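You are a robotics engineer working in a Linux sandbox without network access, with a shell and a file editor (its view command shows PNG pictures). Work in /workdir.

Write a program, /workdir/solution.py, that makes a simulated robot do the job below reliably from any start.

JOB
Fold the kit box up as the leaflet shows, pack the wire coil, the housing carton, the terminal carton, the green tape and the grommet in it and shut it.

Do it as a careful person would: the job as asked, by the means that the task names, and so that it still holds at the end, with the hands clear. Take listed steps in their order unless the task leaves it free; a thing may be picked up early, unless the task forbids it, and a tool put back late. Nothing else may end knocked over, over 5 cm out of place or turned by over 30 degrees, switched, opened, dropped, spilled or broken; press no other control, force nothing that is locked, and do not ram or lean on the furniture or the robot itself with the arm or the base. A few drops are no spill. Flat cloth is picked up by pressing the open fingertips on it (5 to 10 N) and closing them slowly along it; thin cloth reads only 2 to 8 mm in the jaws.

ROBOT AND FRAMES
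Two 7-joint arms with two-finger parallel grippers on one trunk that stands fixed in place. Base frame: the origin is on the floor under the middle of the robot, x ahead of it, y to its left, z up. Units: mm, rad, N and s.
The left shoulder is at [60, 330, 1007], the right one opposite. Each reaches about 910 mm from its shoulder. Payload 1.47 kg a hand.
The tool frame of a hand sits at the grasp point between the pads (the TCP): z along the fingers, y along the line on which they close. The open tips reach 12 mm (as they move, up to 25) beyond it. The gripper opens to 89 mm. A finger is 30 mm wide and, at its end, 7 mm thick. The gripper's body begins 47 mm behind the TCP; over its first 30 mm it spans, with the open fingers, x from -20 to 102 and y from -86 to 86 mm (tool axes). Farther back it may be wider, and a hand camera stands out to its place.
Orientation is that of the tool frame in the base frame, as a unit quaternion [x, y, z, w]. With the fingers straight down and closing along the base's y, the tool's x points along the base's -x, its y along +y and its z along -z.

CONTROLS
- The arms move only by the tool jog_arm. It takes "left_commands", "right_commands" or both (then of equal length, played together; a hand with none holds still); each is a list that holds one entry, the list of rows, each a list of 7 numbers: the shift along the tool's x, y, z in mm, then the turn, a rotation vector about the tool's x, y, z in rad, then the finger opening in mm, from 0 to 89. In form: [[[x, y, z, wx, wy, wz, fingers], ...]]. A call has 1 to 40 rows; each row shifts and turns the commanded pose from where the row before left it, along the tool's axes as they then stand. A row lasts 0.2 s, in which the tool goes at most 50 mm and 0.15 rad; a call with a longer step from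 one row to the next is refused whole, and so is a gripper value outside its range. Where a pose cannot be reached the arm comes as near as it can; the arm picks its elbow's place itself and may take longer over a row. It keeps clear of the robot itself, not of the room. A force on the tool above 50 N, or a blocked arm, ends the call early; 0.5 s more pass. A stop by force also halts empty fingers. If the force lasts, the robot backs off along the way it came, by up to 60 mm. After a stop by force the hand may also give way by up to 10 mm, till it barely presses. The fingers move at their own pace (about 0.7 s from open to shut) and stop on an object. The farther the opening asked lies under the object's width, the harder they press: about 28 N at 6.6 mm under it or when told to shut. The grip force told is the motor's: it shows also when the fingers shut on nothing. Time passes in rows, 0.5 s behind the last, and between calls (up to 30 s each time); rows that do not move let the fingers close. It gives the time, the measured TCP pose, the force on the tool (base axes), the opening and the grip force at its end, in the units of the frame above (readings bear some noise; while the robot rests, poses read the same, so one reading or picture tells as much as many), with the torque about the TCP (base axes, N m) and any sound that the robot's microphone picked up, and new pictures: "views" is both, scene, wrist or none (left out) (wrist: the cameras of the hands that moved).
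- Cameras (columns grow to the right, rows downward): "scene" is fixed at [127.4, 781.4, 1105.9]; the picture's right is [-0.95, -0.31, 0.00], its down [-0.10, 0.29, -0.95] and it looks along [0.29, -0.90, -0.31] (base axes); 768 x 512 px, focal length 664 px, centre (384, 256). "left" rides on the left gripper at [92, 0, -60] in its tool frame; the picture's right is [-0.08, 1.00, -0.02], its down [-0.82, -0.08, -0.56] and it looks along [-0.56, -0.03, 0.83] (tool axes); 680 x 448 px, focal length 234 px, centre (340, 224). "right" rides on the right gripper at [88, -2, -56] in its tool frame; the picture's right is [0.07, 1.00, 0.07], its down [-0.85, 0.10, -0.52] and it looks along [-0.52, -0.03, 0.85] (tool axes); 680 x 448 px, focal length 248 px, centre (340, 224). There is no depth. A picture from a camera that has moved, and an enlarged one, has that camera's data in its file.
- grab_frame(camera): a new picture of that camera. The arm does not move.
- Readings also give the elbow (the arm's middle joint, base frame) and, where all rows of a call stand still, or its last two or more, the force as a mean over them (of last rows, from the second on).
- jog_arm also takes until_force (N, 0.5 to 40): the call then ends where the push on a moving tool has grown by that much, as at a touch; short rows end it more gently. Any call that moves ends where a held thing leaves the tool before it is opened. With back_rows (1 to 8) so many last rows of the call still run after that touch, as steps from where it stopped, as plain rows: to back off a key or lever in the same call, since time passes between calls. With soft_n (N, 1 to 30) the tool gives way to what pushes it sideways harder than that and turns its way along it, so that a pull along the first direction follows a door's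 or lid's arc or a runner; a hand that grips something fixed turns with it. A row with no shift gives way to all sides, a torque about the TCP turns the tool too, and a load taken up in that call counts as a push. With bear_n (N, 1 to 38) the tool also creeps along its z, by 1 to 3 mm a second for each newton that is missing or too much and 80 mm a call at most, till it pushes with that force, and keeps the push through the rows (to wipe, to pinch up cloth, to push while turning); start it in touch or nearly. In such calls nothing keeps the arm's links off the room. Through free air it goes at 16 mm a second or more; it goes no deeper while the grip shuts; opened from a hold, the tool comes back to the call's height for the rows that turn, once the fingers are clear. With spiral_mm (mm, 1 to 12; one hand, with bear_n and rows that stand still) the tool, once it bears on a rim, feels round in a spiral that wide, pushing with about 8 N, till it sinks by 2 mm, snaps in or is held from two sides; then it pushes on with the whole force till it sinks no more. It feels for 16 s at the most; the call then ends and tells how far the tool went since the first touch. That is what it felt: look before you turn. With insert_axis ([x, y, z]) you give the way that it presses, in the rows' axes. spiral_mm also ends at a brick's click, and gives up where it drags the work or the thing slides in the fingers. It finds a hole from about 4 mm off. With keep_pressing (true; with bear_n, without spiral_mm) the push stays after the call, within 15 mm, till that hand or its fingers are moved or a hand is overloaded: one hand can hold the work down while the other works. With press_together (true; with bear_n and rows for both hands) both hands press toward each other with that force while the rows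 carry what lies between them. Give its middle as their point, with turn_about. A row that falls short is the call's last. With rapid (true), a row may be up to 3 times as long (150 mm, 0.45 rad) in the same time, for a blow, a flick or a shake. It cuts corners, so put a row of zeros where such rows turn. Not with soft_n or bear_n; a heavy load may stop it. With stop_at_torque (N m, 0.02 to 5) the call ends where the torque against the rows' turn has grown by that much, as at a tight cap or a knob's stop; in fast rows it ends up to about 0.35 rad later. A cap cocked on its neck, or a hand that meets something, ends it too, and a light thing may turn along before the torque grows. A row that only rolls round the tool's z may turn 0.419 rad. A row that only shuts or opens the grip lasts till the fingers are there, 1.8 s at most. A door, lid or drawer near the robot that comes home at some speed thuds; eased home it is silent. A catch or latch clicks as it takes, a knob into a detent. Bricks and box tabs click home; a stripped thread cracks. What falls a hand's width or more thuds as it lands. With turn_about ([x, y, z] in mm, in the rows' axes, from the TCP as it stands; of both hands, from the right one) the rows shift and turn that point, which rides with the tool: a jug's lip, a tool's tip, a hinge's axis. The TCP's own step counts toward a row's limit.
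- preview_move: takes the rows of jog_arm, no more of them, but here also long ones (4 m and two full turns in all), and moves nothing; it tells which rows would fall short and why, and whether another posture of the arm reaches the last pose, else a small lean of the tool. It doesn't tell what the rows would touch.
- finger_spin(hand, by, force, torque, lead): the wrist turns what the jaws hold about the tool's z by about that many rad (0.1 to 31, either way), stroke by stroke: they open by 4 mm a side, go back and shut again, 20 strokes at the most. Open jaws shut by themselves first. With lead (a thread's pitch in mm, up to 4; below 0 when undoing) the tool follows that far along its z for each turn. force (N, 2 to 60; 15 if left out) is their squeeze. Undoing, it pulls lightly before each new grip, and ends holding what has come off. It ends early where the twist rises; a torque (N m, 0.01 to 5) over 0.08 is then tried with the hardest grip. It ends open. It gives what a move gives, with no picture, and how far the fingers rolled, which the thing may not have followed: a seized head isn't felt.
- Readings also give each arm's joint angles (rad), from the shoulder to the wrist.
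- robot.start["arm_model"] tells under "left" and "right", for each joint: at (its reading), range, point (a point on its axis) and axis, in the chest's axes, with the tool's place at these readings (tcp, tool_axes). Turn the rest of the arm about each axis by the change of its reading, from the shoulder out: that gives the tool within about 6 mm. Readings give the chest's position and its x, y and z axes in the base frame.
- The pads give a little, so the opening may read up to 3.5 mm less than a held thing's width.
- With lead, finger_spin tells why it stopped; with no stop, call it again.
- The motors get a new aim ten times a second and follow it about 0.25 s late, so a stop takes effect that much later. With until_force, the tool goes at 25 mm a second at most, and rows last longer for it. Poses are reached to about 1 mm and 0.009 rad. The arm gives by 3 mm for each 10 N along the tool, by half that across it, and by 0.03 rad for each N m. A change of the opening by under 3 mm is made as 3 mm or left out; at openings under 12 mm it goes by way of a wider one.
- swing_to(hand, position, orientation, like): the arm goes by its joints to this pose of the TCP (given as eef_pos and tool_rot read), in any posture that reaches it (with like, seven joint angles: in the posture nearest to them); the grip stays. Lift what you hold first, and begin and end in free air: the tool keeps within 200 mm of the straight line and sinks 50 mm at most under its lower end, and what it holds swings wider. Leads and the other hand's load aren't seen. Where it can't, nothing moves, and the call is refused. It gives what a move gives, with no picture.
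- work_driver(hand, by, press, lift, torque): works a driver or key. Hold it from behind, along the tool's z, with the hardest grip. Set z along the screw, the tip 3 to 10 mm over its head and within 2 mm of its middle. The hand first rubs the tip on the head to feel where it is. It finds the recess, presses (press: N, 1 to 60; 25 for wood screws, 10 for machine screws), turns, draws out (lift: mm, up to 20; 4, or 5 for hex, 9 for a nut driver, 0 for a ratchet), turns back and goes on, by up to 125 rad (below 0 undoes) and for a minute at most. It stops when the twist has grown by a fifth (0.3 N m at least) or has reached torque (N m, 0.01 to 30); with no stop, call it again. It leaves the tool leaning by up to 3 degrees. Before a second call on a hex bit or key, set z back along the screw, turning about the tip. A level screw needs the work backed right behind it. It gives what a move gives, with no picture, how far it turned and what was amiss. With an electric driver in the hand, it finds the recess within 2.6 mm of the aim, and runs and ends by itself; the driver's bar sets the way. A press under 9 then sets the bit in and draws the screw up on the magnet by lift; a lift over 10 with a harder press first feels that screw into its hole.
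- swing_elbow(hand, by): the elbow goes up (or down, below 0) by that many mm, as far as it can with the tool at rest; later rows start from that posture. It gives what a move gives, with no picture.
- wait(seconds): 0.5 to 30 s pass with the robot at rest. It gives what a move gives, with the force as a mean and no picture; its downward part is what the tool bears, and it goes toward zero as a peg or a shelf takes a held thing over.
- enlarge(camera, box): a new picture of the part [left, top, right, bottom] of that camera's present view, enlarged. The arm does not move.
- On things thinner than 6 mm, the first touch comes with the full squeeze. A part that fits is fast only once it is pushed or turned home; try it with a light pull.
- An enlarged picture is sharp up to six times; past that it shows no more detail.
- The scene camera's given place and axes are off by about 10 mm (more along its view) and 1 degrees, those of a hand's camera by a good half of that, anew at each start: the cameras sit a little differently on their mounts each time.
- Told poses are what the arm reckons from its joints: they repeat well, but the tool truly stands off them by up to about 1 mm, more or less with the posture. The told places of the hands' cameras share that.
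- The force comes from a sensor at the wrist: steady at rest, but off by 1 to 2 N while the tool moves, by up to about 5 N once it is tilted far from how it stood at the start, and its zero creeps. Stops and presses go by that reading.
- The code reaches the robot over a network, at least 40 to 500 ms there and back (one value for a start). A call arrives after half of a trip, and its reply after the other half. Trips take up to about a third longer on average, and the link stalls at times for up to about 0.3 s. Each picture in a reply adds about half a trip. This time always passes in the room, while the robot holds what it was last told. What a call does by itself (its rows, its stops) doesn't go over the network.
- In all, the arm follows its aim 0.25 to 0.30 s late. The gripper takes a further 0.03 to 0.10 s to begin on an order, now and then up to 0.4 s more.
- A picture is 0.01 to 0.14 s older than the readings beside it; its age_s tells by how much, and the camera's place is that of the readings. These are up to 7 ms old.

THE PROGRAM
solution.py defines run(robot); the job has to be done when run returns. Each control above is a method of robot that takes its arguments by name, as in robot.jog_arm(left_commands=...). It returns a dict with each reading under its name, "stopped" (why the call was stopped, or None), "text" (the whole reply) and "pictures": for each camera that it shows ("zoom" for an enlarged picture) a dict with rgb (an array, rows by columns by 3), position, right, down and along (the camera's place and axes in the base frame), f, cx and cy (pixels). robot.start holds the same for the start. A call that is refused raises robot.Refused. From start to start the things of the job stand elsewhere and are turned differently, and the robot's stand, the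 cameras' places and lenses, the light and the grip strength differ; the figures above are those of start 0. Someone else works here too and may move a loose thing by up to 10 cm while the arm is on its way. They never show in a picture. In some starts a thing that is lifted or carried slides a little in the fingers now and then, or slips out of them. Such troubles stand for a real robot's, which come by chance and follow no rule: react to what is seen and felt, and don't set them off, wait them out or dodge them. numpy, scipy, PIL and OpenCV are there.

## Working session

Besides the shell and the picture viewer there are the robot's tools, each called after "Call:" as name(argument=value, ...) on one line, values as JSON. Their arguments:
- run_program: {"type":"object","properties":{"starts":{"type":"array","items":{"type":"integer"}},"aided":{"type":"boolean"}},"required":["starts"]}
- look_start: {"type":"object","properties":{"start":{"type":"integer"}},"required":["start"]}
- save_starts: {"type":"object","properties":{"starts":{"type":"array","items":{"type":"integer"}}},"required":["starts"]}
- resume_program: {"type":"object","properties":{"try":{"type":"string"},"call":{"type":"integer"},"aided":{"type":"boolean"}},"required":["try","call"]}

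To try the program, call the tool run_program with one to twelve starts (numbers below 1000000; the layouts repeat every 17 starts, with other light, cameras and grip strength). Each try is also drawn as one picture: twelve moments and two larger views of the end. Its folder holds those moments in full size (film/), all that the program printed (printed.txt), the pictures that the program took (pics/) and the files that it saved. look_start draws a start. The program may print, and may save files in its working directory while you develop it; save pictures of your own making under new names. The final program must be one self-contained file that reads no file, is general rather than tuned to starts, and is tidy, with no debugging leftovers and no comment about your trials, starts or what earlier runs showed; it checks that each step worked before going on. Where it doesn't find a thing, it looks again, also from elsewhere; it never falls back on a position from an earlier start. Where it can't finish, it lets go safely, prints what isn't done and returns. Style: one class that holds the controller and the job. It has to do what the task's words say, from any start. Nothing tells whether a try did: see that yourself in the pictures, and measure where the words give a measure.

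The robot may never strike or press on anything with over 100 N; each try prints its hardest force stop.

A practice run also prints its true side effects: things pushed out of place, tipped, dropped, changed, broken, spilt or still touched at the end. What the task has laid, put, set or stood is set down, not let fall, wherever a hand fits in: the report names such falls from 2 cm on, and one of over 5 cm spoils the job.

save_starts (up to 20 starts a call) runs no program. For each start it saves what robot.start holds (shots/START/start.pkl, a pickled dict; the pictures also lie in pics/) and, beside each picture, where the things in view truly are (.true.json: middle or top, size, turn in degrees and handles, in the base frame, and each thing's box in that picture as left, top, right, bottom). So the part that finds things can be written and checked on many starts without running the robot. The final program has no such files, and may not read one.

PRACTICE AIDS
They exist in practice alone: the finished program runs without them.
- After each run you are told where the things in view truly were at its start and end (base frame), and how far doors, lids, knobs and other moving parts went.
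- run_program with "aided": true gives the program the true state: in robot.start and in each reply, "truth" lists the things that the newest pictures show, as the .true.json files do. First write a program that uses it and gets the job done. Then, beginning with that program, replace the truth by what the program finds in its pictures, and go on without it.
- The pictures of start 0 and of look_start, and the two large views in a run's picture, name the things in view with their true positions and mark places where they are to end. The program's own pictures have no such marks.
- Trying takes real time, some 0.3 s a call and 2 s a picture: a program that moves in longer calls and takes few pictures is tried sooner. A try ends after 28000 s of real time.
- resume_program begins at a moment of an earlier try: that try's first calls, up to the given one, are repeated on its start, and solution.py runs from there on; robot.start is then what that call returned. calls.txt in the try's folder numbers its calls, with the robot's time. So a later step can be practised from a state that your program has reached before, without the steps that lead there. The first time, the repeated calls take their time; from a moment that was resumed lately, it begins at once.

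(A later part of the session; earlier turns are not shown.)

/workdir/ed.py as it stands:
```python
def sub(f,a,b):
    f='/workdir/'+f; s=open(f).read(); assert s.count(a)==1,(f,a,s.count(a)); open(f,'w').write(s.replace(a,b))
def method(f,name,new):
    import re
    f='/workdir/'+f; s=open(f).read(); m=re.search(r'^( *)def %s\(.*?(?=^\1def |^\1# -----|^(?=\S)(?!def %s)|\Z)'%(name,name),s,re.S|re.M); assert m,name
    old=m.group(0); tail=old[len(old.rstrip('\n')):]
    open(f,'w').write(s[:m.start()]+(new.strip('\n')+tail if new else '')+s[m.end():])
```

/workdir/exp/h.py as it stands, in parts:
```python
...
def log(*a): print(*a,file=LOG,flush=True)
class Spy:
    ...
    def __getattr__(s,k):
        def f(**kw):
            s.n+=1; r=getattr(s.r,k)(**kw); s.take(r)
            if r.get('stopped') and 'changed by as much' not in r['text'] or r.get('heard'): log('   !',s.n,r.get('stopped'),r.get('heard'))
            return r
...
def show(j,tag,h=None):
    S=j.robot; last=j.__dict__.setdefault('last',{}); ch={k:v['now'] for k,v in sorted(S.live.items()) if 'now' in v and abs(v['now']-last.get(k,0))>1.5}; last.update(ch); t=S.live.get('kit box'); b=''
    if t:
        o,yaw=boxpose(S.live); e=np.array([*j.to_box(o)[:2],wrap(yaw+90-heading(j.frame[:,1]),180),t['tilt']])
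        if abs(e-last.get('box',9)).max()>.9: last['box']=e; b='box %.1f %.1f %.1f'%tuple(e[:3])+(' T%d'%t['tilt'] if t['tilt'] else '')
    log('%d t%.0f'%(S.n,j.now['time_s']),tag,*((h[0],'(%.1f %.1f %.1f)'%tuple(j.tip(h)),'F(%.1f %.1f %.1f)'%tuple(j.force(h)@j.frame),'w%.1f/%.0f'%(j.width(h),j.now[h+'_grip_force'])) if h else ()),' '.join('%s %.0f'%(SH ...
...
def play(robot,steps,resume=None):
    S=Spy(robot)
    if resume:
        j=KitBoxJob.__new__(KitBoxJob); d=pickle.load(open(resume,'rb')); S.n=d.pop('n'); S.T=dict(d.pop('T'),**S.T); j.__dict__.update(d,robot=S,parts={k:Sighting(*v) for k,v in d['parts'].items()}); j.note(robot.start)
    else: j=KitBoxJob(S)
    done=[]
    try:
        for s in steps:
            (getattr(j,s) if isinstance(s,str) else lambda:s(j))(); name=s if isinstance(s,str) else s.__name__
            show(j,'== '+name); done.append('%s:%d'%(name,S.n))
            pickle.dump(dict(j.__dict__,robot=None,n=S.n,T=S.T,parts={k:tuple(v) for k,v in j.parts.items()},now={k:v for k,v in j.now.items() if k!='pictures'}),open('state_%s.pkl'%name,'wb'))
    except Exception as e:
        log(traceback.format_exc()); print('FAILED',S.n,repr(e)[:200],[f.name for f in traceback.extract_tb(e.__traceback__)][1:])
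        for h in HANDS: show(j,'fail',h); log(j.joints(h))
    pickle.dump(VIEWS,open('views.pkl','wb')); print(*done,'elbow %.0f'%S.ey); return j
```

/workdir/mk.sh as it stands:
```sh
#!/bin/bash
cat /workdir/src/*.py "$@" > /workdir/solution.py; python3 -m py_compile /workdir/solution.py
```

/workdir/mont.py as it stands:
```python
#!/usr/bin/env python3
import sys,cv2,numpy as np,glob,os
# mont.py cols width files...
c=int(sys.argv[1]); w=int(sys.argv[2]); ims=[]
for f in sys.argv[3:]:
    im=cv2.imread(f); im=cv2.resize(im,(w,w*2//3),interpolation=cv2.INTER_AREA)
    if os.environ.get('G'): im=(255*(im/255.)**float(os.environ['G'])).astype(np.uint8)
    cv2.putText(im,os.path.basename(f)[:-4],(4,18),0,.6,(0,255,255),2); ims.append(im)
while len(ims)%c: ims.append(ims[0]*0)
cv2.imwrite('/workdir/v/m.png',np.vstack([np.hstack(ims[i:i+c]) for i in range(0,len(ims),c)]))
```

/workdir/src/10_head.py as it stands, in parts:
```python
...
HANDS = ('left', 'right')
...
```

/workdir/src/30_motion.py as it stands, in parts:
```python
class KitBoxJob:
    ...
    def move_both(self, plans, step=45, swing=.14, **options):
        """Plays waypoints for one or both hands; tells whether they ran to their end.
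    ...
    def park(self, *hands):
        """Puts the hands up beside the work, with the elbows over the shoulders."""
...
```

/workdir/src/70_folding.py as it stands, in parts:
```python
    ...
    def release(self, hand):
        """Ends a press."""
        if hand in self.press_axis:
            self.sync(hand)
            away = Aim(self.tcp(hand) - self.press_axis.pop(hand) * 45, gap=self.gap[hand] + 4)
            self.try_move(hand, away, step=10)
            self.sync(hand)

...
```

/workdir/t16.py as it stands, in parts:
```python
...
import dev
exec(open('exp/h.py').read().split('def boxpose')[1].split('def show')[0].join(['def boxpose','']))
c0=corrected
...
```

```bash
cd /workdir
sed -n '/== lay_out/,$p' runs/053_start25/log.txt | cut -c1-140; for s in 30 20; do sed -n '/== lay_out/,$p' runs/053_start$s/log.txt | cut -c1-140 | grep -v '^  \(File\|  \)\|^Trace' | tail -32; done
```

```text
56 t119 == lay_out  
59 t122   fit_blank  0.92  
62 t131     press l (29.2 11.0 11.8) F(2.1 1.6 30.6) w52.4/10  
63 t132     catch_edge r (-140.1 -6.0 9.4) F(0.2 -0.5 0.0) w49.9/0  
64 t134     catch_edge r (-140.8 -5.4 3.3) F(0.1 -0.3 0.5) w49.9/0  
65 t136     catch_edge r (-159.5 -6.8 -0.5) F(-12.6 0.8 1.7) w49.5/0  
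   ! 66 stopped in row 19 (right hand): the held thing left the tool; the commanded pose is now the measured one None
66 t141     fold_side r (-82.3 -0.9 35.1) F(-8.7 -2.9 3.1) w0.0/22 LS 126 
67 t143     fold_side r (-74.5 0.9 27.8) F(-27.9 -3.8 21.7) w0.0/22 lbe -12 lfe -12 LS 141 
68 t144     fold_side r (-74.3 0.8 27.5) F(-27.1 -3.3 20.9) w0.0/22 lbe -14 lfe -14 
69 t146     fold_side r (-74.2 0.8 27.4) F(-26.7 -3.4 20.8) w0.0/22  
70 t148     fold_side r (-74.0 0.8 27.3) F(-26.0 -2.2 20.5) w0.0/22  
71 t149     fold_side r (-73.8 0.9 26.6) F(-26.5 -1.7 21.7) w0.0/22 lbe -17 lfe -17 LS 142 
72 t151     fold_side r (-73.7 0.9 26.4) F(-26.2 -1.3 21.3) w0.0/22  
73 t152     fold_side r (-73.6 0.8 26.2) F(-25.4 -1.0 21.7) w0.0/22 lbe -18 lfe -18 
74 t154     fold_side r (-73.6 0.9 26.0) F(-26.1 -1.3 22.0) w0.0/22  
75 t156     fold_side r (-73.2 0.8 25.6) F(-26.0 -1.3 22.8) w0.0/22 lbe -21 lfe -21 
76 t157     fold_side r (-73.2 0.7 25.4) F(-25.5 -1.0 22.4) w0.0/22 LS 144 
77 t159     fold_side r (-73.1 0.6 25.3) F(-25.0 -0.6 22.0) w0.0/22  
78 t160     fold_side r (-73.1 0.1 24.8) F(-25.7 -0.6 23.2) w0.0/22 lbe -24 lfe -24 
79 t162     fold_side r (-72.9 0.0 24.4) F(-25.4 -1.2 23.0) w0.0/22  
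80 t163     fold_side r (-72.9 -0.1 24.3) F(-24.3 -0.0 22.5) w0.0/22 lbe -26 lfe -26 
81 t164     fold_side r (-74.4 0.1 25.8) F(-23.4 -1.9 16.0) w0.0/22 lbe -22 lfe -22 
82 t173     fold_side r (-75.0 -0.0 25.6) F(-24.6 -2.1 16.0) w0.0/22 lbe -20 lfe -20 
83 t175     fold_side r (-129.7 -6.3 42.8) F(0.6 -0.4 0.3) w0.0/22 lbe -11 lfe -11 LS 87 
   ! 85 stopped in row 3 (left hand): the held thing left the tool; the commanded pose is now the measured one None
88 t184   fit_blank  0.97  box -1.4 -0.1 -0.6
91 t195     press r (-35.5 -10.4 11.6) F(-1.2 0.2 30.3) w50.8/6  
92 t197     catch_edge l (140.9 -24.4 8.6) F(0.1 -0.2 -0.1) w49.5/0  
93 t199     catch_edge l (140.5 -24.1 3.8) F(-0.1 -0.2 -0.1) w49.5/0  
94 t201     catch_edge l (157.9 -27.9 0.2) F(9.8 -0.1 4.6) w49.9/0  
95 t202     catch_edge l (157.5 -27.2 0.3) F(13.1 -0.3 5.1) w49.9/1  
96 t207     fold_side l (76.0 -25.5 30.0) F(4.9 0.4 5.7) w0.0/22 rbe -3 rfe -3 RS 136 box -2.9 -0.9 -0.8
97 t209     fold_side l (71.5 -25.1 25.1) F(7.7 0.7 14.0) w0.0/22 rbe -25 rfe -25 RS 146 
98 t210     fold_side l (69.4 -25.2 21.5) F(8.8 -0.7 11.7) w0.0/22 rbe -46 rfe -46 RS 152 
99 t211     fold_side l (68.4 -25.2 20.0) F(5.8 -1.6 5.0) w0.0/22 rbe -59 rfe -59 RS 155 
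100 t220     fold_side l (68.5 -25.1 20.1) F(5.9 -1.6 4.9) w0.0/22  
   ! 101 stopped in row 5 (left hand): the held thing left the tool; the commanded pose is now the measured one None
101 t221     fold_side l (105.9 -24.8 42.2) F(-0.1 0.1 -0.2) w0.0/22 rbe -32 rfe -32 RS 92 
102 t222     fold_side l (129.4 -26.7 43.4) F(-0.3 -0.2 -0.2) w0.0/23  
102 t222 == sides  
103 t224     release l (152.4 -27.3 81.2) F(0.1 0.3 -0.1) w4.0/0  
   ! 105 stopped in row 3 (right hand): the held thing left the tool; the commanded pose is now the measured one None
108 t233   fit_blank  0.92  box -0.3 -0.8 -0.3
111 t242     press l (-3.3 50.7 11.7) F(-2.3 0.8 32.1) w51.7/7  
113 t249     fold_ear r (57.5 -61.1 20.9) F(-0.5 -0.3 0.3) w0.0/23 rfe 155 RS 86 
114 t252     fold_ear r (57.6 -61.0 20.8) F(-0.4 -0.8 0.3) w0.0/22  
115 t255     fold_ear r (58.4 -124.9 80.8) F(0.0 -0.4 0.2) w0.0/22 rfe 89 
117 t262     fold_ear r (-57.6 -60.4 21.7) F(0.5 -0.6 0.5) w0.0/23 lfe 153 LS 83 
118 t264     fold_ear r (-57.7 -60.8 21.6) F(0.8 -0.4 0.4) w0.0/23  
119 t267     fold_ear r (-57.8 -125.8 81.6) F(-0.3 -1.0 0.3) w0.0/22 lfe 86 
119 t267 == front_ears  
121 t272     catch_edge r (1.7 -200.2 9.6) F(0.1 -0.4 0.2) w49.9/0  
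122 t274     catch_edge r (0.7 -200.1 3.5) F(0.3 -0.4 0.0) w49.9/0  
123 t276     catch_edge r (1.0 -220.8 0.3) F(0.5 -9.9 2.4) w50.4/0  
124 t284     raise_front r (-0.4 -74.6 69.6) F(-0.1 -0.9 3.9) w0.0/22 FW 76 in 12 lfe 89 top 75 
125 t285     raise_front r (-0.2 -71.8 65.7) F(0.4 -0.3 4.0) w0.0/22 FW 78 lfe 92 top 79 
   ! 126 stopped in row 3 (right hand): the held thing left the tool; the commanded pose is now the measured one None
126 t286     roll_inner_wall r (0.2 -70.9 64.4) F(1.4 -0.4 2.3) w0.0/22 LS 84 
127 t290     roll_inner_wall r (-0.2 -93.3 64.6) F(0.4 -0.4 2.4) w59.6/0 in 8 lfe 88 top 82 
128 t292     roll_inner_wall r (-0.3 -88.2 53.7) F(-0.0 -0.8 3.0) w59.6/0 FW 80 top 79 
129 t293     roll_inner_wall r (0.0 -83.4 50.9) F(1.6 -1.7 3.5) w59.6/1 FW 84 lfe 94 rfe 93 
130 t294     roll_inner_wall r (-0.2 -79.6 43.9) F(0.4 -1.1 3.9) w53.9/1 in 11 LS 88 RS 88 top 85 
131 t296     roll_inner_wall r (-0.2 -78.2 36.5) F(0.5 -1.0 4.3) w51.3/1 LS 90 RS 90 top 94 
132 t297     roll_inner_wall r (0.1 -77.8 30.6) F(-0.0 -0.1 7.1) w47.5/2 in 23 top 91 
   ! 133 stopped in row 2 (right hand): the held thing left the tool; the commanded pose is now the measured one None
133 t299     roll_inner_wall r (-0.2 -80.0 24.1) F(1.8 1.0 3.0) w42.5/1 FW 88 in 29 lfe 90 rfe 90 top 97 
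   ! 134 stopped in row 3 (right hand): the held thing left the tool; the commanded pose is now the measured one None
134 t301     roll_inner_wall r (0.0 -82.8 18.5) F(2.6 1.1 2.2) w33.2/2 in 45 
135 t303     roll_inner_wall r (0.1 -81.1 8.2) F(0.1 0.5 1.3) w36.7/2 in 51 
136 t305     roll_inner_wall r (0.1 -94.2 7.2) F(1.1 5.1 1.7) w9.7/14 FW 90 in 109 LS 89 top 71 
137 t306     roll_inner_wall r (0.2 -95.8 12.9) F(0.2 -0.2 0.1) w29.7/0 in 100 top 79 
138 t308     roll_inner_wall r (0.5 -93.5 61.3) F(-0.1 -0.5 0.0) w0.0/23  
   ! 139 None click, click
139 t310     press r (-2.6 -95.0 53.9) F(0.7 -0.1 24.9) w0.0/22 in 92 top 87 
140 t312     release r (5.9 -91.2 74.3) F(0.3 -0.3 0.1) w2.9/0  
140 t312 == front_wall  
141 t314     release l (7.8 47.8 34.4) F(0.3 0.4 -0.7) w55.2/0  box -2.2 0.5 -0.6
145 t324   fit_blank  0.89  box -0.4 -0.4 -0.3
147 t329     pinch_front r (0.6 -93.6 14.9) F(-0.0 -0.3 0.0) w9.7/28  
149 t337     fold_ear l (57.2 60.9 22.5) F(-0.4 0.1 -0.6) w0.0/23 rbe 156 
150 t340     fold_ear l (57.2 60.8 22.6) F(-0.5 0.1 0.1) w0.0/23  
151 t342     fold_ear l (56.9 125.7 82.3) F(0.0 0.0 -0.9) w0.0/23 rbe 89 box -0.7 0.6 -0.5
153 t348     fold_ear l (-55.4 60.5 22.7) F(0.1 0.6 -0.2) w0.0/23 lbe 154 
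154 t351     fold_ear l (-55.4 60.6 22.7) F(0.4 0.0 -0.3) w0.0/23  
155 t355     fold_ear l (-57.0 124.3 81.5) F(0.2 -0.0 -0.5) w0.0/23 lbe 87 
155 t355 == back_ears  
157 t361     raise_lid r (0.2 -97.4 27.0) F(0.5 -0.7 -0.1) w9.7/28 lid -2 box -1.0 -3.0 -0.3 T15
158 t362     raise_lid l (1.2 303.9 73.6) F(0.0 13.6 3.6) w0.0/22 lid 6 flap 7 box -0.3 -16.0 -0.1 T12
159 t364     raise_lid l (0.0 286.5 86.5) F(0.4 3.6 0.6) w0.0/22 lid 26 box -1.0 -3.1 -0.1
160 t366     raise_lid l (-0.2 71.8 209.4) F(0.1 0.6 -1.0) w0.0/23 lid 24 flap 1 box -1.3 -0.5 -0.0
161 t370     raise_lid l (-0.5 72.1 209.4) F(-0.1 0.6 -0.6) w0.0/22 lid 22 
162 t373     raise_lid l (-0.6 360.8 152.9) F(-0.1 -0.2 -0.9) w0.0/22 lid 8 
162 t373 == back_wall  
164 t377     fold_wing l (-125.3 326.7 151.6) F(0.5 0.4 -0.7) w60.1/0  
165 t379     fold_wing l (-115.6 268.0 112.5) F(0.3 0.1 -0.7) w3.3/25  
166 t384     fold_wing l (-61.2 261.4 125.3) F(-1.7 0.7 -0.1) w3.3/26 lw 147 lid 10 flap -27 box -1.1 -0.4 -0.3 T1
167 t394     fold_wing l (-61.4 261.4 125.3) F(-1.4 1.3 -0.7) w3.3/25  
168 t398     fold_wing l (-79.1 276.7 224.1) F(-0.1 0.0 -0.8) w24.0/0 lw 88 flap -13 box -1.2 -0.3 -0.1
169 t402     fold_wing l (126.4 327.3 151.8) F(0.1 0.4 -0.9) w60.1/0  
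170 t404     fold_wing l (116.4 268.9 113.6) F(0.3 1.1 -1.0) w2.9/25  
171 t409     fold_wing l (61.5 264.2 124.6) F(1.9 1.7 1.7) w3.5/25 lid 12 flap -34 rw 147 box -2.0 -1.4 0.7
172 t420     fold_wing l (61.9 264.3 124.9) F(3.0 1.4 0.9) w3.3/25 lid 9 
173 t425     fold_wing l (78.9 276.7 223.6) F(0.1 -0.6 -0.4) w24.0/0 flap -17 rw 88 box -1.0 -0.2 -0.2
173 t425 == wings  
174 t429     fold_flap l (0.2 359.9 165.5) F(0.2 -0.0 -0.9) w60.1/0 lid 6 
175 t431     fold_flap l (0.1 308.7 133.6) F(0.0 0.1 -0.8) w2.9/25 flap -1 
176 t437     fold_flap l (0.4 319.5 24.7) F(-0.8 0.2 1.3) w3.3/25 flap 133 box 0.5 -0.5 -0.8
177 t446     fold_flap l (0.3 319.3 24.5) F(-0.7 1.7 1.1) w3.3/25  
178 t449     fold_flap l (0.6 300.4 166.2) F(0.2 -0.2 -0.1) w24.0/0 flap 79 box -1.8 -0.4 -0.0
180 t455     raise_lid r (0.3 -97.2 27.7) F(0.2 -0.3 0.0) w9.7/28  box -1.4 -2.5 -0.0 T15
181 t458     raise_lid l (-0.5 296.5 69.8) F(0.1 -0.0 -1.1) w0.0/23  
182 t460     raise_lid l (-0.6 285.6 85.5) F(0.4 0.5 -1.2) w0.0/23 lid 10 box -1.4 -0.3 -0.2
183 t463     raise_lid l (-0.9 108.9 209.2) F(0.3 0.6 -1.4) w0.0/23 lid 20 
184 t466     raise_lid l (-1.0 108.7 209.6) F(0.0 0.1 -0.7) w0.0/22  
185 t468     raise_lid l (-0.5 360.8 151.9) F(-0.0 -0.1 -1.0) w0.0/22 lid 8 
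185 t468 == flap  
100 t190     fold_side l (-70.6 -3.1 24.5) F(-24.8 -0.9 23.0) w0.0/22 rbe -26 rfe -27 
101 t192     fold_side l (-70.2 -3.4 24.0) F(-21.8 0.5 21.8) w0.0/22 RS 147 
102 t193     fold_side l (-69.8 -3.3 23.1) F(-20.9 -0.2 22.3) w0.0/22 rbe -32 rfe -32 
103 t194     fold_side l (-72.4 -3.1 25.3) F(-20.6 -2.4 15.0) w0.0/22 rbe -25 rfe -25 RS 144 
104 t203     fold_side l (-72.7 -2.9 25.3) F(-19.8 -1.3 14.3) w0.0/22 rbe -23 rfe -23 box 2.7 0.6 -0.5
   ! 105 stopped in row 3 (left hand): the held thing left the tool; the commanded pose is now the measured one None
105 t204     fold_side l (-93.7 -6.1 35.6) F(-4.7 -1.5 0.7) w0.0/22 rbe -13 rfe -13 RS 109 
106 t206     fold_side l (-130.0 -4.8 42.8) F(-0.1 -1.4 0.1) w0.0/23 RS 87 
107 t208     release r (40.6 8.7 27.5) F(0.3 -0.6 0.1) w55.3/0  
111 t216   fit_blank  0.94  box 0.4 0.2 0.1
114 t225     press r (-34.8 12.6 11.6) F(-1.7 -0.8 30.5) w51.2/7  
115 t226     catch_edge l (140.5 26.6 10.5) F(-0.7 -0.9 0.4) w50.0/0  
116 t228     catch_edge l (140.1 26.2 3.7) F(-0.3 -1.3 0.7) w50.0/0  
117 t230     catch_edge l (159.6 27.2 0.7) F(9.4 -1.0 5.4) w50.3/1  
118 t231     catch_edge l (158.8 27.2 1.0) F(15.4 -0.0 3.6) w50.0/0  
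119 t236     fold_side l (77.9 25.0 30.1) F(7.8 -0.3 3.8) w0.0/22 lbe -4 lfe -4 LS 137 box -0.6 0.4 0.1
120 t237     fold_side l (73.4 25.1 25.5) F(9.9 -0.4 11.9) w0.0/22 lbe -25 lfe -25 LS 146 
121 t239     fold_side l (71.6 25.0 22.9) F(9.1 -0.9 12.1) w0.0/22 lbe -42 lfe -42 LS 151 
122 t240     fold_side l (69.0 25.2 18.2) F(9.1 0.1 8.8) w0.0/22 lbe -70 lfe -70 LS 158 
123 t241     fold_side l (68.7 25.0 19.5) F(4.4 -0.3 4.4) w0.0/22 lbe -67 lfe -67 LS 157 
124 t250     fold_side l (68.7 25.0 19.7) F(4.1 -0.0 4.8) w0.0/22 lbe -66 
   ! 125 stopped in row 3 (left hand): the held thing left the tool; the commanded pose is now the measured one None
125 t251     fold_side l (92.1 25.0 40.5) F(0.1 -0.3 0.1) w0.0/22 lbe -35 lfe -35 LS 112 
126 t252     fold_side l (131.4 25.1 43.0) F(-0.7 -1.1 0.3) w0.0/22 LS 92 
126 t252 == sides  
127 t254     release r (-34.7 3.2 35.2) F(0.1 -0.0 0.0) w53.6/0 RS 84 
RuntimeError: a move was stopped: the right arm fell short by 500 mm

128 t255 fail l (131.5 25.3 42.9) F(-0.5 -0.9 0.4) w0.0/22  
[ 0.3  0.7  0.1  1.5 -0.1  0.9  0.3]
128 t255 fail r (-35.6 4.3 216.2) F(0.3 0.1 -0.1) w53.6/0  
[ 0.1  0.2  0.6  2.   0.7  0.5 -1.3]
87 t174     fold_side r (-70.4 -0.5 23.6) F(-22.9 -1.3 22.8) w0.0/14 lbe -28 lfe -28 LS 146 
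88 t176     fold_side r (-70.3 -0.7 23.2) F(-22.4 -0.9 23.7) w0.0/15  
89 t177     fold_side r (-70.2 -0.7 22.8) F(-21.0 1.0 22.7) w0.0/16 lbe -31 lfe -31 
90 t179     fold_side r (-69.5 -0.6 21.7) F(-23.7 -0.4 24.4) w0.0/15 lbe -38 lfe -38 LS 149 
91 t180     fold_side r (-73.2 -0.9 24.5) F(-19.3 -2.1 12.9) w0.0/15 lbe -26 lfe -26 LS 144 
92 t188     fold_side r (-73.9 -0.5 24.2) F(-20.7 -1.6 12.9) w0.0/15 lbe -24 lfe -24 
   ! 93 stopped in row 3 (right hand): the held thing left the tool; the commanded pose is now the measured one None
93 t190     fold_side r (-92.0 -3.9 35.4) F(-2.8 -0.5 0.5) w0.0/15 lbe -16 lfe -16 LS 112 
94 t191     fold_side r (-130.2 -4.5 43.1) F(0.4 -0.1 -0.1) w0.0/16 LS 88 
   ! 96 stopped in row 3 (left hand): the held thing left the tool; the commanded pose is now the measured one None
99 t200   fit_blank  0.96  box -0.5 1.2 -0.1
102 t209     press r (-37.0 -10.8 11.5) F(-1.8 0.8 29.2) w52.8/6 LS 84 
103 t211     catch_edge l (140.1 -25.7 8.4) F(0.2 -0.0 0.0) w50.0/0  
104 t213     catch_edge l (139.9 -25.6 4.0) F(0.3 -0.2 0.1) w50.0/0  
105 t215     catch_edge l (158.6 -26.6 1.0) F(10.2 1.0 6.2) w50.0/1  
106 t216     catch_edge l (158.2 -26.8 1.0) F(14.7 -0.3 4.2) w50.0/1  
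107 t221     fold_side l (77.1 -25.1 30.6) F(6.2 -0.4 5.1) w0.0/15 rbe -3 rfe -3 RS 136 box -1.6 0.9 0.1
108 t222     fold_side l (72.5 -25.0 25.5) F(8.3 0.9 13.3) w0.0/15 rbe -25 rfe -25 RS 146 
109 t224     fold_side l (70.7 -25.1 22.6) F(9.3 -0.4 11.5) w0.0/15 rbe -43 rfe -43 RS 151 
110 t225     fold_side l (69.9 -25.1 21.0) F(5.9 -0.5 6.3) w0.0/15 rbe -55 rfe -55 RS 153 
111 t233     fold_side l (69.9 -25.1 21.0) F(5.9 -0.4 6.2) w0.0/15  
   ! 112 stopped in row 3 (left hand): the held thing left the tool; the commanded pose is now the measured one None
112 t234     fold_side l (91.7 -25.2 41.9) F(0.9 -0.6 0.4) w0.0/17 rbe -29 rfe -29 RS 111 
113 t236     fold_side l (131.2 -25.0 43.1) F(0.1 -0.3 0.0) w0.0/18 RS 91 
113 t236 == sides  
114 t238     release l (153.2 -27.4 82.3) F(0.1 -0.3 0.2) w4.0/0  
RuntimeError: a move was stopped: the left arm fell short by 425 mm

115 t239 fail l (152.1 -27.1 208.1) F(0.4 -0.1 0.1) w4.0/0  
[ 0.4  1.1  0.2  0.4 -0.2  1.7  0.6]
115 t239 fail r (-38.1 -11.1 11.0) F(-3.9 0.0 29.4) w53.2/7  
[ 0.3  0.5  0.2  2.1  1.1  0.6 -2.2]
```

```bash
cd /workdir && tail -4 runs/053_start20/calls.txt | cut -c1-400; tail -3 runs/053_start30/calls.txt | cut -c1-400; ls runs/053_start30/film; python3 mont.py 2 800 runs/053_start30/film/*end* runs/053_start20/film/*end* 2>&1 | tail -1
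```

```text
112 234.5 s jog_arm
113 235.8 s jog_arm
114 237.5 s jog_arm
115 239.0 s jog_arm
126 252.0 s jog_arm
127 253.7 s jog_arm
128 255.4 s jog_arm
00_0s.png
01_18s.png
02_38s.png
03_61s.png
04_80s.png
05_99s.png
06_112s.png
07_133s.png
08_159s.png
09_190s.png
10_226s.png
11_255s.png
```

```bash
cd /workdir && python3 - <<'E'
from ed import *
sub('exp/h.py',"        for h in HANDS: show(j,'fail',h)","        log(j.now.get('text','').split('time_s')[0], [l for l in j.now.get('text','').split('\\n') if 'short' in l or 'reach' in l])\n        for h in HANDS: show(j,'fail',h)")
sub('exp/h.py',"            s.n+=1; r=getattr(s.r,k)(**kw)","            s.kw=kw; s.n+=1; r=getattr(s.r,k)(**kw)")
E
cat > exp/r.py <<'E'
def probe(j):
    j.release('left'); R=j.robot.r; f=R.jog_arm
    class P:
        def __getattr__(s,k): return getattr(R,k)
        def jog_arm(s,**kw):
            log(np.array(kw['left_commands'][0])); log(R.preview_move(**kw)['text']); r=f(**kw); log(r['text']); return r
    j.robot.r=P(); j.park('left')
def run(robot):
    play(robot,[probe],resume='/workdir/runs/053_start20/state_sides.pkl')
E
./mk.sh exp/h.py exp/r.py
```

```text
(no output)
```

Call:
resume_program(try="053_start20", call=113)

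```text
start 20: the program ran to its end; ended at 239 s after 3 calls; force stops 0; side effects: kit box is still touched; picture: runs/054_start20/film.png
truly, at the start (base frame, mm): kit box middle [632.0, -16.0, 739.0], turned 14.0 degrees; wire coil middle [782.0, -339.0, 746.0]; kit box inside top [632.0, -14.0, 741.0], turned 14.0 degrees; housing carton middle [647.0, 395.0, 754.0], turned -138.0 degrees; terminal carton middle [592.0, -336.0, 751.0], turned -95.0 degrees; green tape middle [503.0, -273.0, 747.0], turned -140.0 degrees; grommet middle [424.0, 349.0, 750.0], turned 51.0 degrees; kit box left back ear middle [489.0, 75.0, 739.0], turned to 0.0 degrees (shut 90.0, open 0.0); kit box left front ear middle [548.0, -163.0, 739.0], turned to -0.0 degrees (shut 90.0, open 0.0); kit box left lid wing middle [470.0, 194.0, 739.0], turned to 0.0 degrees (shut 90.0, open 0.0); kit box back wall middle [603.0, 103.0, 739.0], turned to -0.0 degrees (shut 90.0, open 0.0); kit box lid middle [575.0, 217.0, 739.0], turned to 0.0 degrees (shut 90.0, open 0.0); kit box left side middle [518.0, -44.0, 739.0], turned to 0.0 degrees (shut 90.0, open 0.0); kit box wall top middle [668.0, -163.0, 739.0], turned to -0.0 degrees (shut 90.0, open 0.0); kit box front wall middle [661.0, -135.0, 739.0], turned to -0.0 degrees (shut 90.0, open 0.0); kit box inner wall middle [675.0, -190.0, 739.0], turned to 0.0 degrees (shut 90.0, open 0.0)
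truly, at the end (base frame, mm): kit box middle [529.0, 38.0, 739.0], turned 7.0 degrees; wire coil middle [782.0, -339.0, 746.0]; kit box inside top [529.0, 40.0, 741.0], turned 7.0 degrees; housing carton middle [684.0, 401.0, 754.0], turned -138.0 degrees; terminal carton middle [592.0, -336.0, 751.0], turned -95.0 degrees; green tape middle [503.0, -273.0, 747.0], turned -140.0 degrees; grommet middle [419.0, 460.0, 750.0], turned 51.0 degrees; kit box left side middle [435.0, 27.0, 765.0], turned to 83.5 degrees (shut 90.0, open 0.0); kit box front wall middle [543.0, -84.0, 739.0], turned to 0.0 degrees (shut 90.0, open 0.0); kit box left front ear middle [441.0, -94.0, 764.0], turned to -15.8 degrees (shut 90.0, open 0.0); kit box right side middle [619.0, 48.0, 765.0], turned to 91.2 degrees (shut 90.0, open 0.0); kit box wall top middle [546.0, -112.0, 739.0], turned to 0.1 degrees (shut 90.0, open 0.0); kit box back wall middle [515.0, 159.0, 739.0], turned to 0.0 degrees (shut 90.0, open 0.0); kit box inner wall middle [550.0, -140.0, 739.0], turned to 0.0 degrees (shut 90.0, open 0.0); kit box left back ear middle [414.0, 146.0, 764.0], turned to -15.7 degrees (shut 90.0, open 0.0); kit box right front ear middle [647.0, -68.0, 765.0], turned to -29.4 degrees (shut 90.0, open 0.0)
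truly, parts that move: kit box left back ear turns from 90 (shut) to 0 (open) degrees: 0 at the start, -37.9 to 0 on the way, -15.7 at the end; kit box left front ear turns from 90 (shut) to 0 (open) degrees: -0 at the start, -38 to -0 on the way, -15.8 at the end; kit box left lid wing turns from 90 (shut) to 0 (open) degrees: 0 at the start, 0 to 0 on the way, -0 at the end; kit box back wall turns from 90 (shut) to 0 (open) degrees: -0 at the start, -0 to 0.2 on the way, 0 at the end; kit box lid turns from 90 (shut) to 0 (open) degrees: 0 at the start, -0.3 to 0 on the way, -0 at the end; kit box left side turns from 90 (shut) to 0 (open) degrees: 0 at the start, 0 to 149.3 on the way, 83.5 at the end; kit box wall top turns from 90 (shut) to 0 (open) degrees: -0 at the start, -0 to 0.1 on the way, 0.1 at the end; kit box front wall turns from 90 (shut) to 0 (open) degrees: -0 at the start, -0 to -0 on the way, 0 at the end
FAILED 115 RuntimeError('a move was stopped: the left arm fell short by 425 mm') ['<lambda>', 'probe', 'park', 'travel', 'move']
elbow -263
```

```bash
cd /workdir && cut -c1-700 runs/054_start20/log.txt | grep -v '^  \(File\|  \)\|^Trace\|^right_\|^chest' | head -50
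```

```text
114 t238     release l (152.5 -28.0 81.9) F(0.1 -0.2 0.2) w4.0/0  
[[  0.6  -0.  -34.5   0.    0.    0.    4. ]
 [  0.6  -0.  -34.5   0.    0.    0.    4. ]
 [  0.6  -0.  -34.5   0.    0.    0.    4. ]
 [  0.6  -0.  -34.5   0.    0.    0.    4. ]
 [-16.2 -38.4  -7.9  -0.   -0.    0.   89. ]
 [-16.6 -38.2  -7.8  -0.   -0.    0.   89. ]
 [-17.1 -38.   -7.8  -0.   -0.    0.   89. ]
 [-17.5 -37.8  -7.8  -0.   -0.    0.   89. ]
 [-17.9 -37.6  -7.8  -0.   -0.    0.   89. ]
 [-18.4 -37.4  -7.7  -0.   -0.    0.   89. ]
 [-18.8 -37.2  -7.7  -0.   -0.    0.   89. ]
 [-19.2 -37.   -7.7  -0.   -0.    0.   89. ]
 [-19.7 -36.8  -7.7  -0.   -0.    0.   89. ]
 [-20.1 -36.6  -7.6  -0.   -0.    0.   89. ]
 [  0.    0.    0.   -0.   -0.    0.   89. ]]
left hand would fall short: row 4 (row 4: the arm is stretched; short by 12.0 mm and 0.0 rad; another posture of the arm reaches the last pose)
time_s: 239.2
left_eef_pos: [683.8, 27.6, 970.4]
left_tool_rot: [0.998, 0.057, 0.009, 0.0]
left_ft_force: [0.3, -0.3, -0.1]
left_ft_torque: [0.03, 0.05, 0.02]
left_gripper_width: 4.0
left_grip_force: 0.0
left_joint angles: [0.412, 1.052, 0.187, 0.431, -0.171, 1.651, 0.602]
left_elbow: [313.2, 209.0, 1107.0]
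left hand out of reach, approached as far as the arm can: row 4 (row 4: the arm is stretched; short by 12.0 mm and 0.0 rad)
left joints allow a turn about the tool's z of: [3.665, -2.443]
RuntimeError: a move was stopped: the left arm fell short by 425 mm

 ['left hand out of reach, approached as far as the arm can: row 4 (row 4: the arm is stretched; short by 12.0 mm and 0.0 rad)']
115 t239 fail l (151.4 -27.0 207.9) F(0.3 -0.3 -0.1) w4.0/0  
[ 0.4  1.1  0.2  0.4 -0.2  1.7  0.6]
115 t239 fail r (-38.3 -11.0 11.3) F(-3.6 0.0 29.3) w53.2/7  
[ 0.3  0.5  0.2  2.1  1.1  0.6 -2.2]
```

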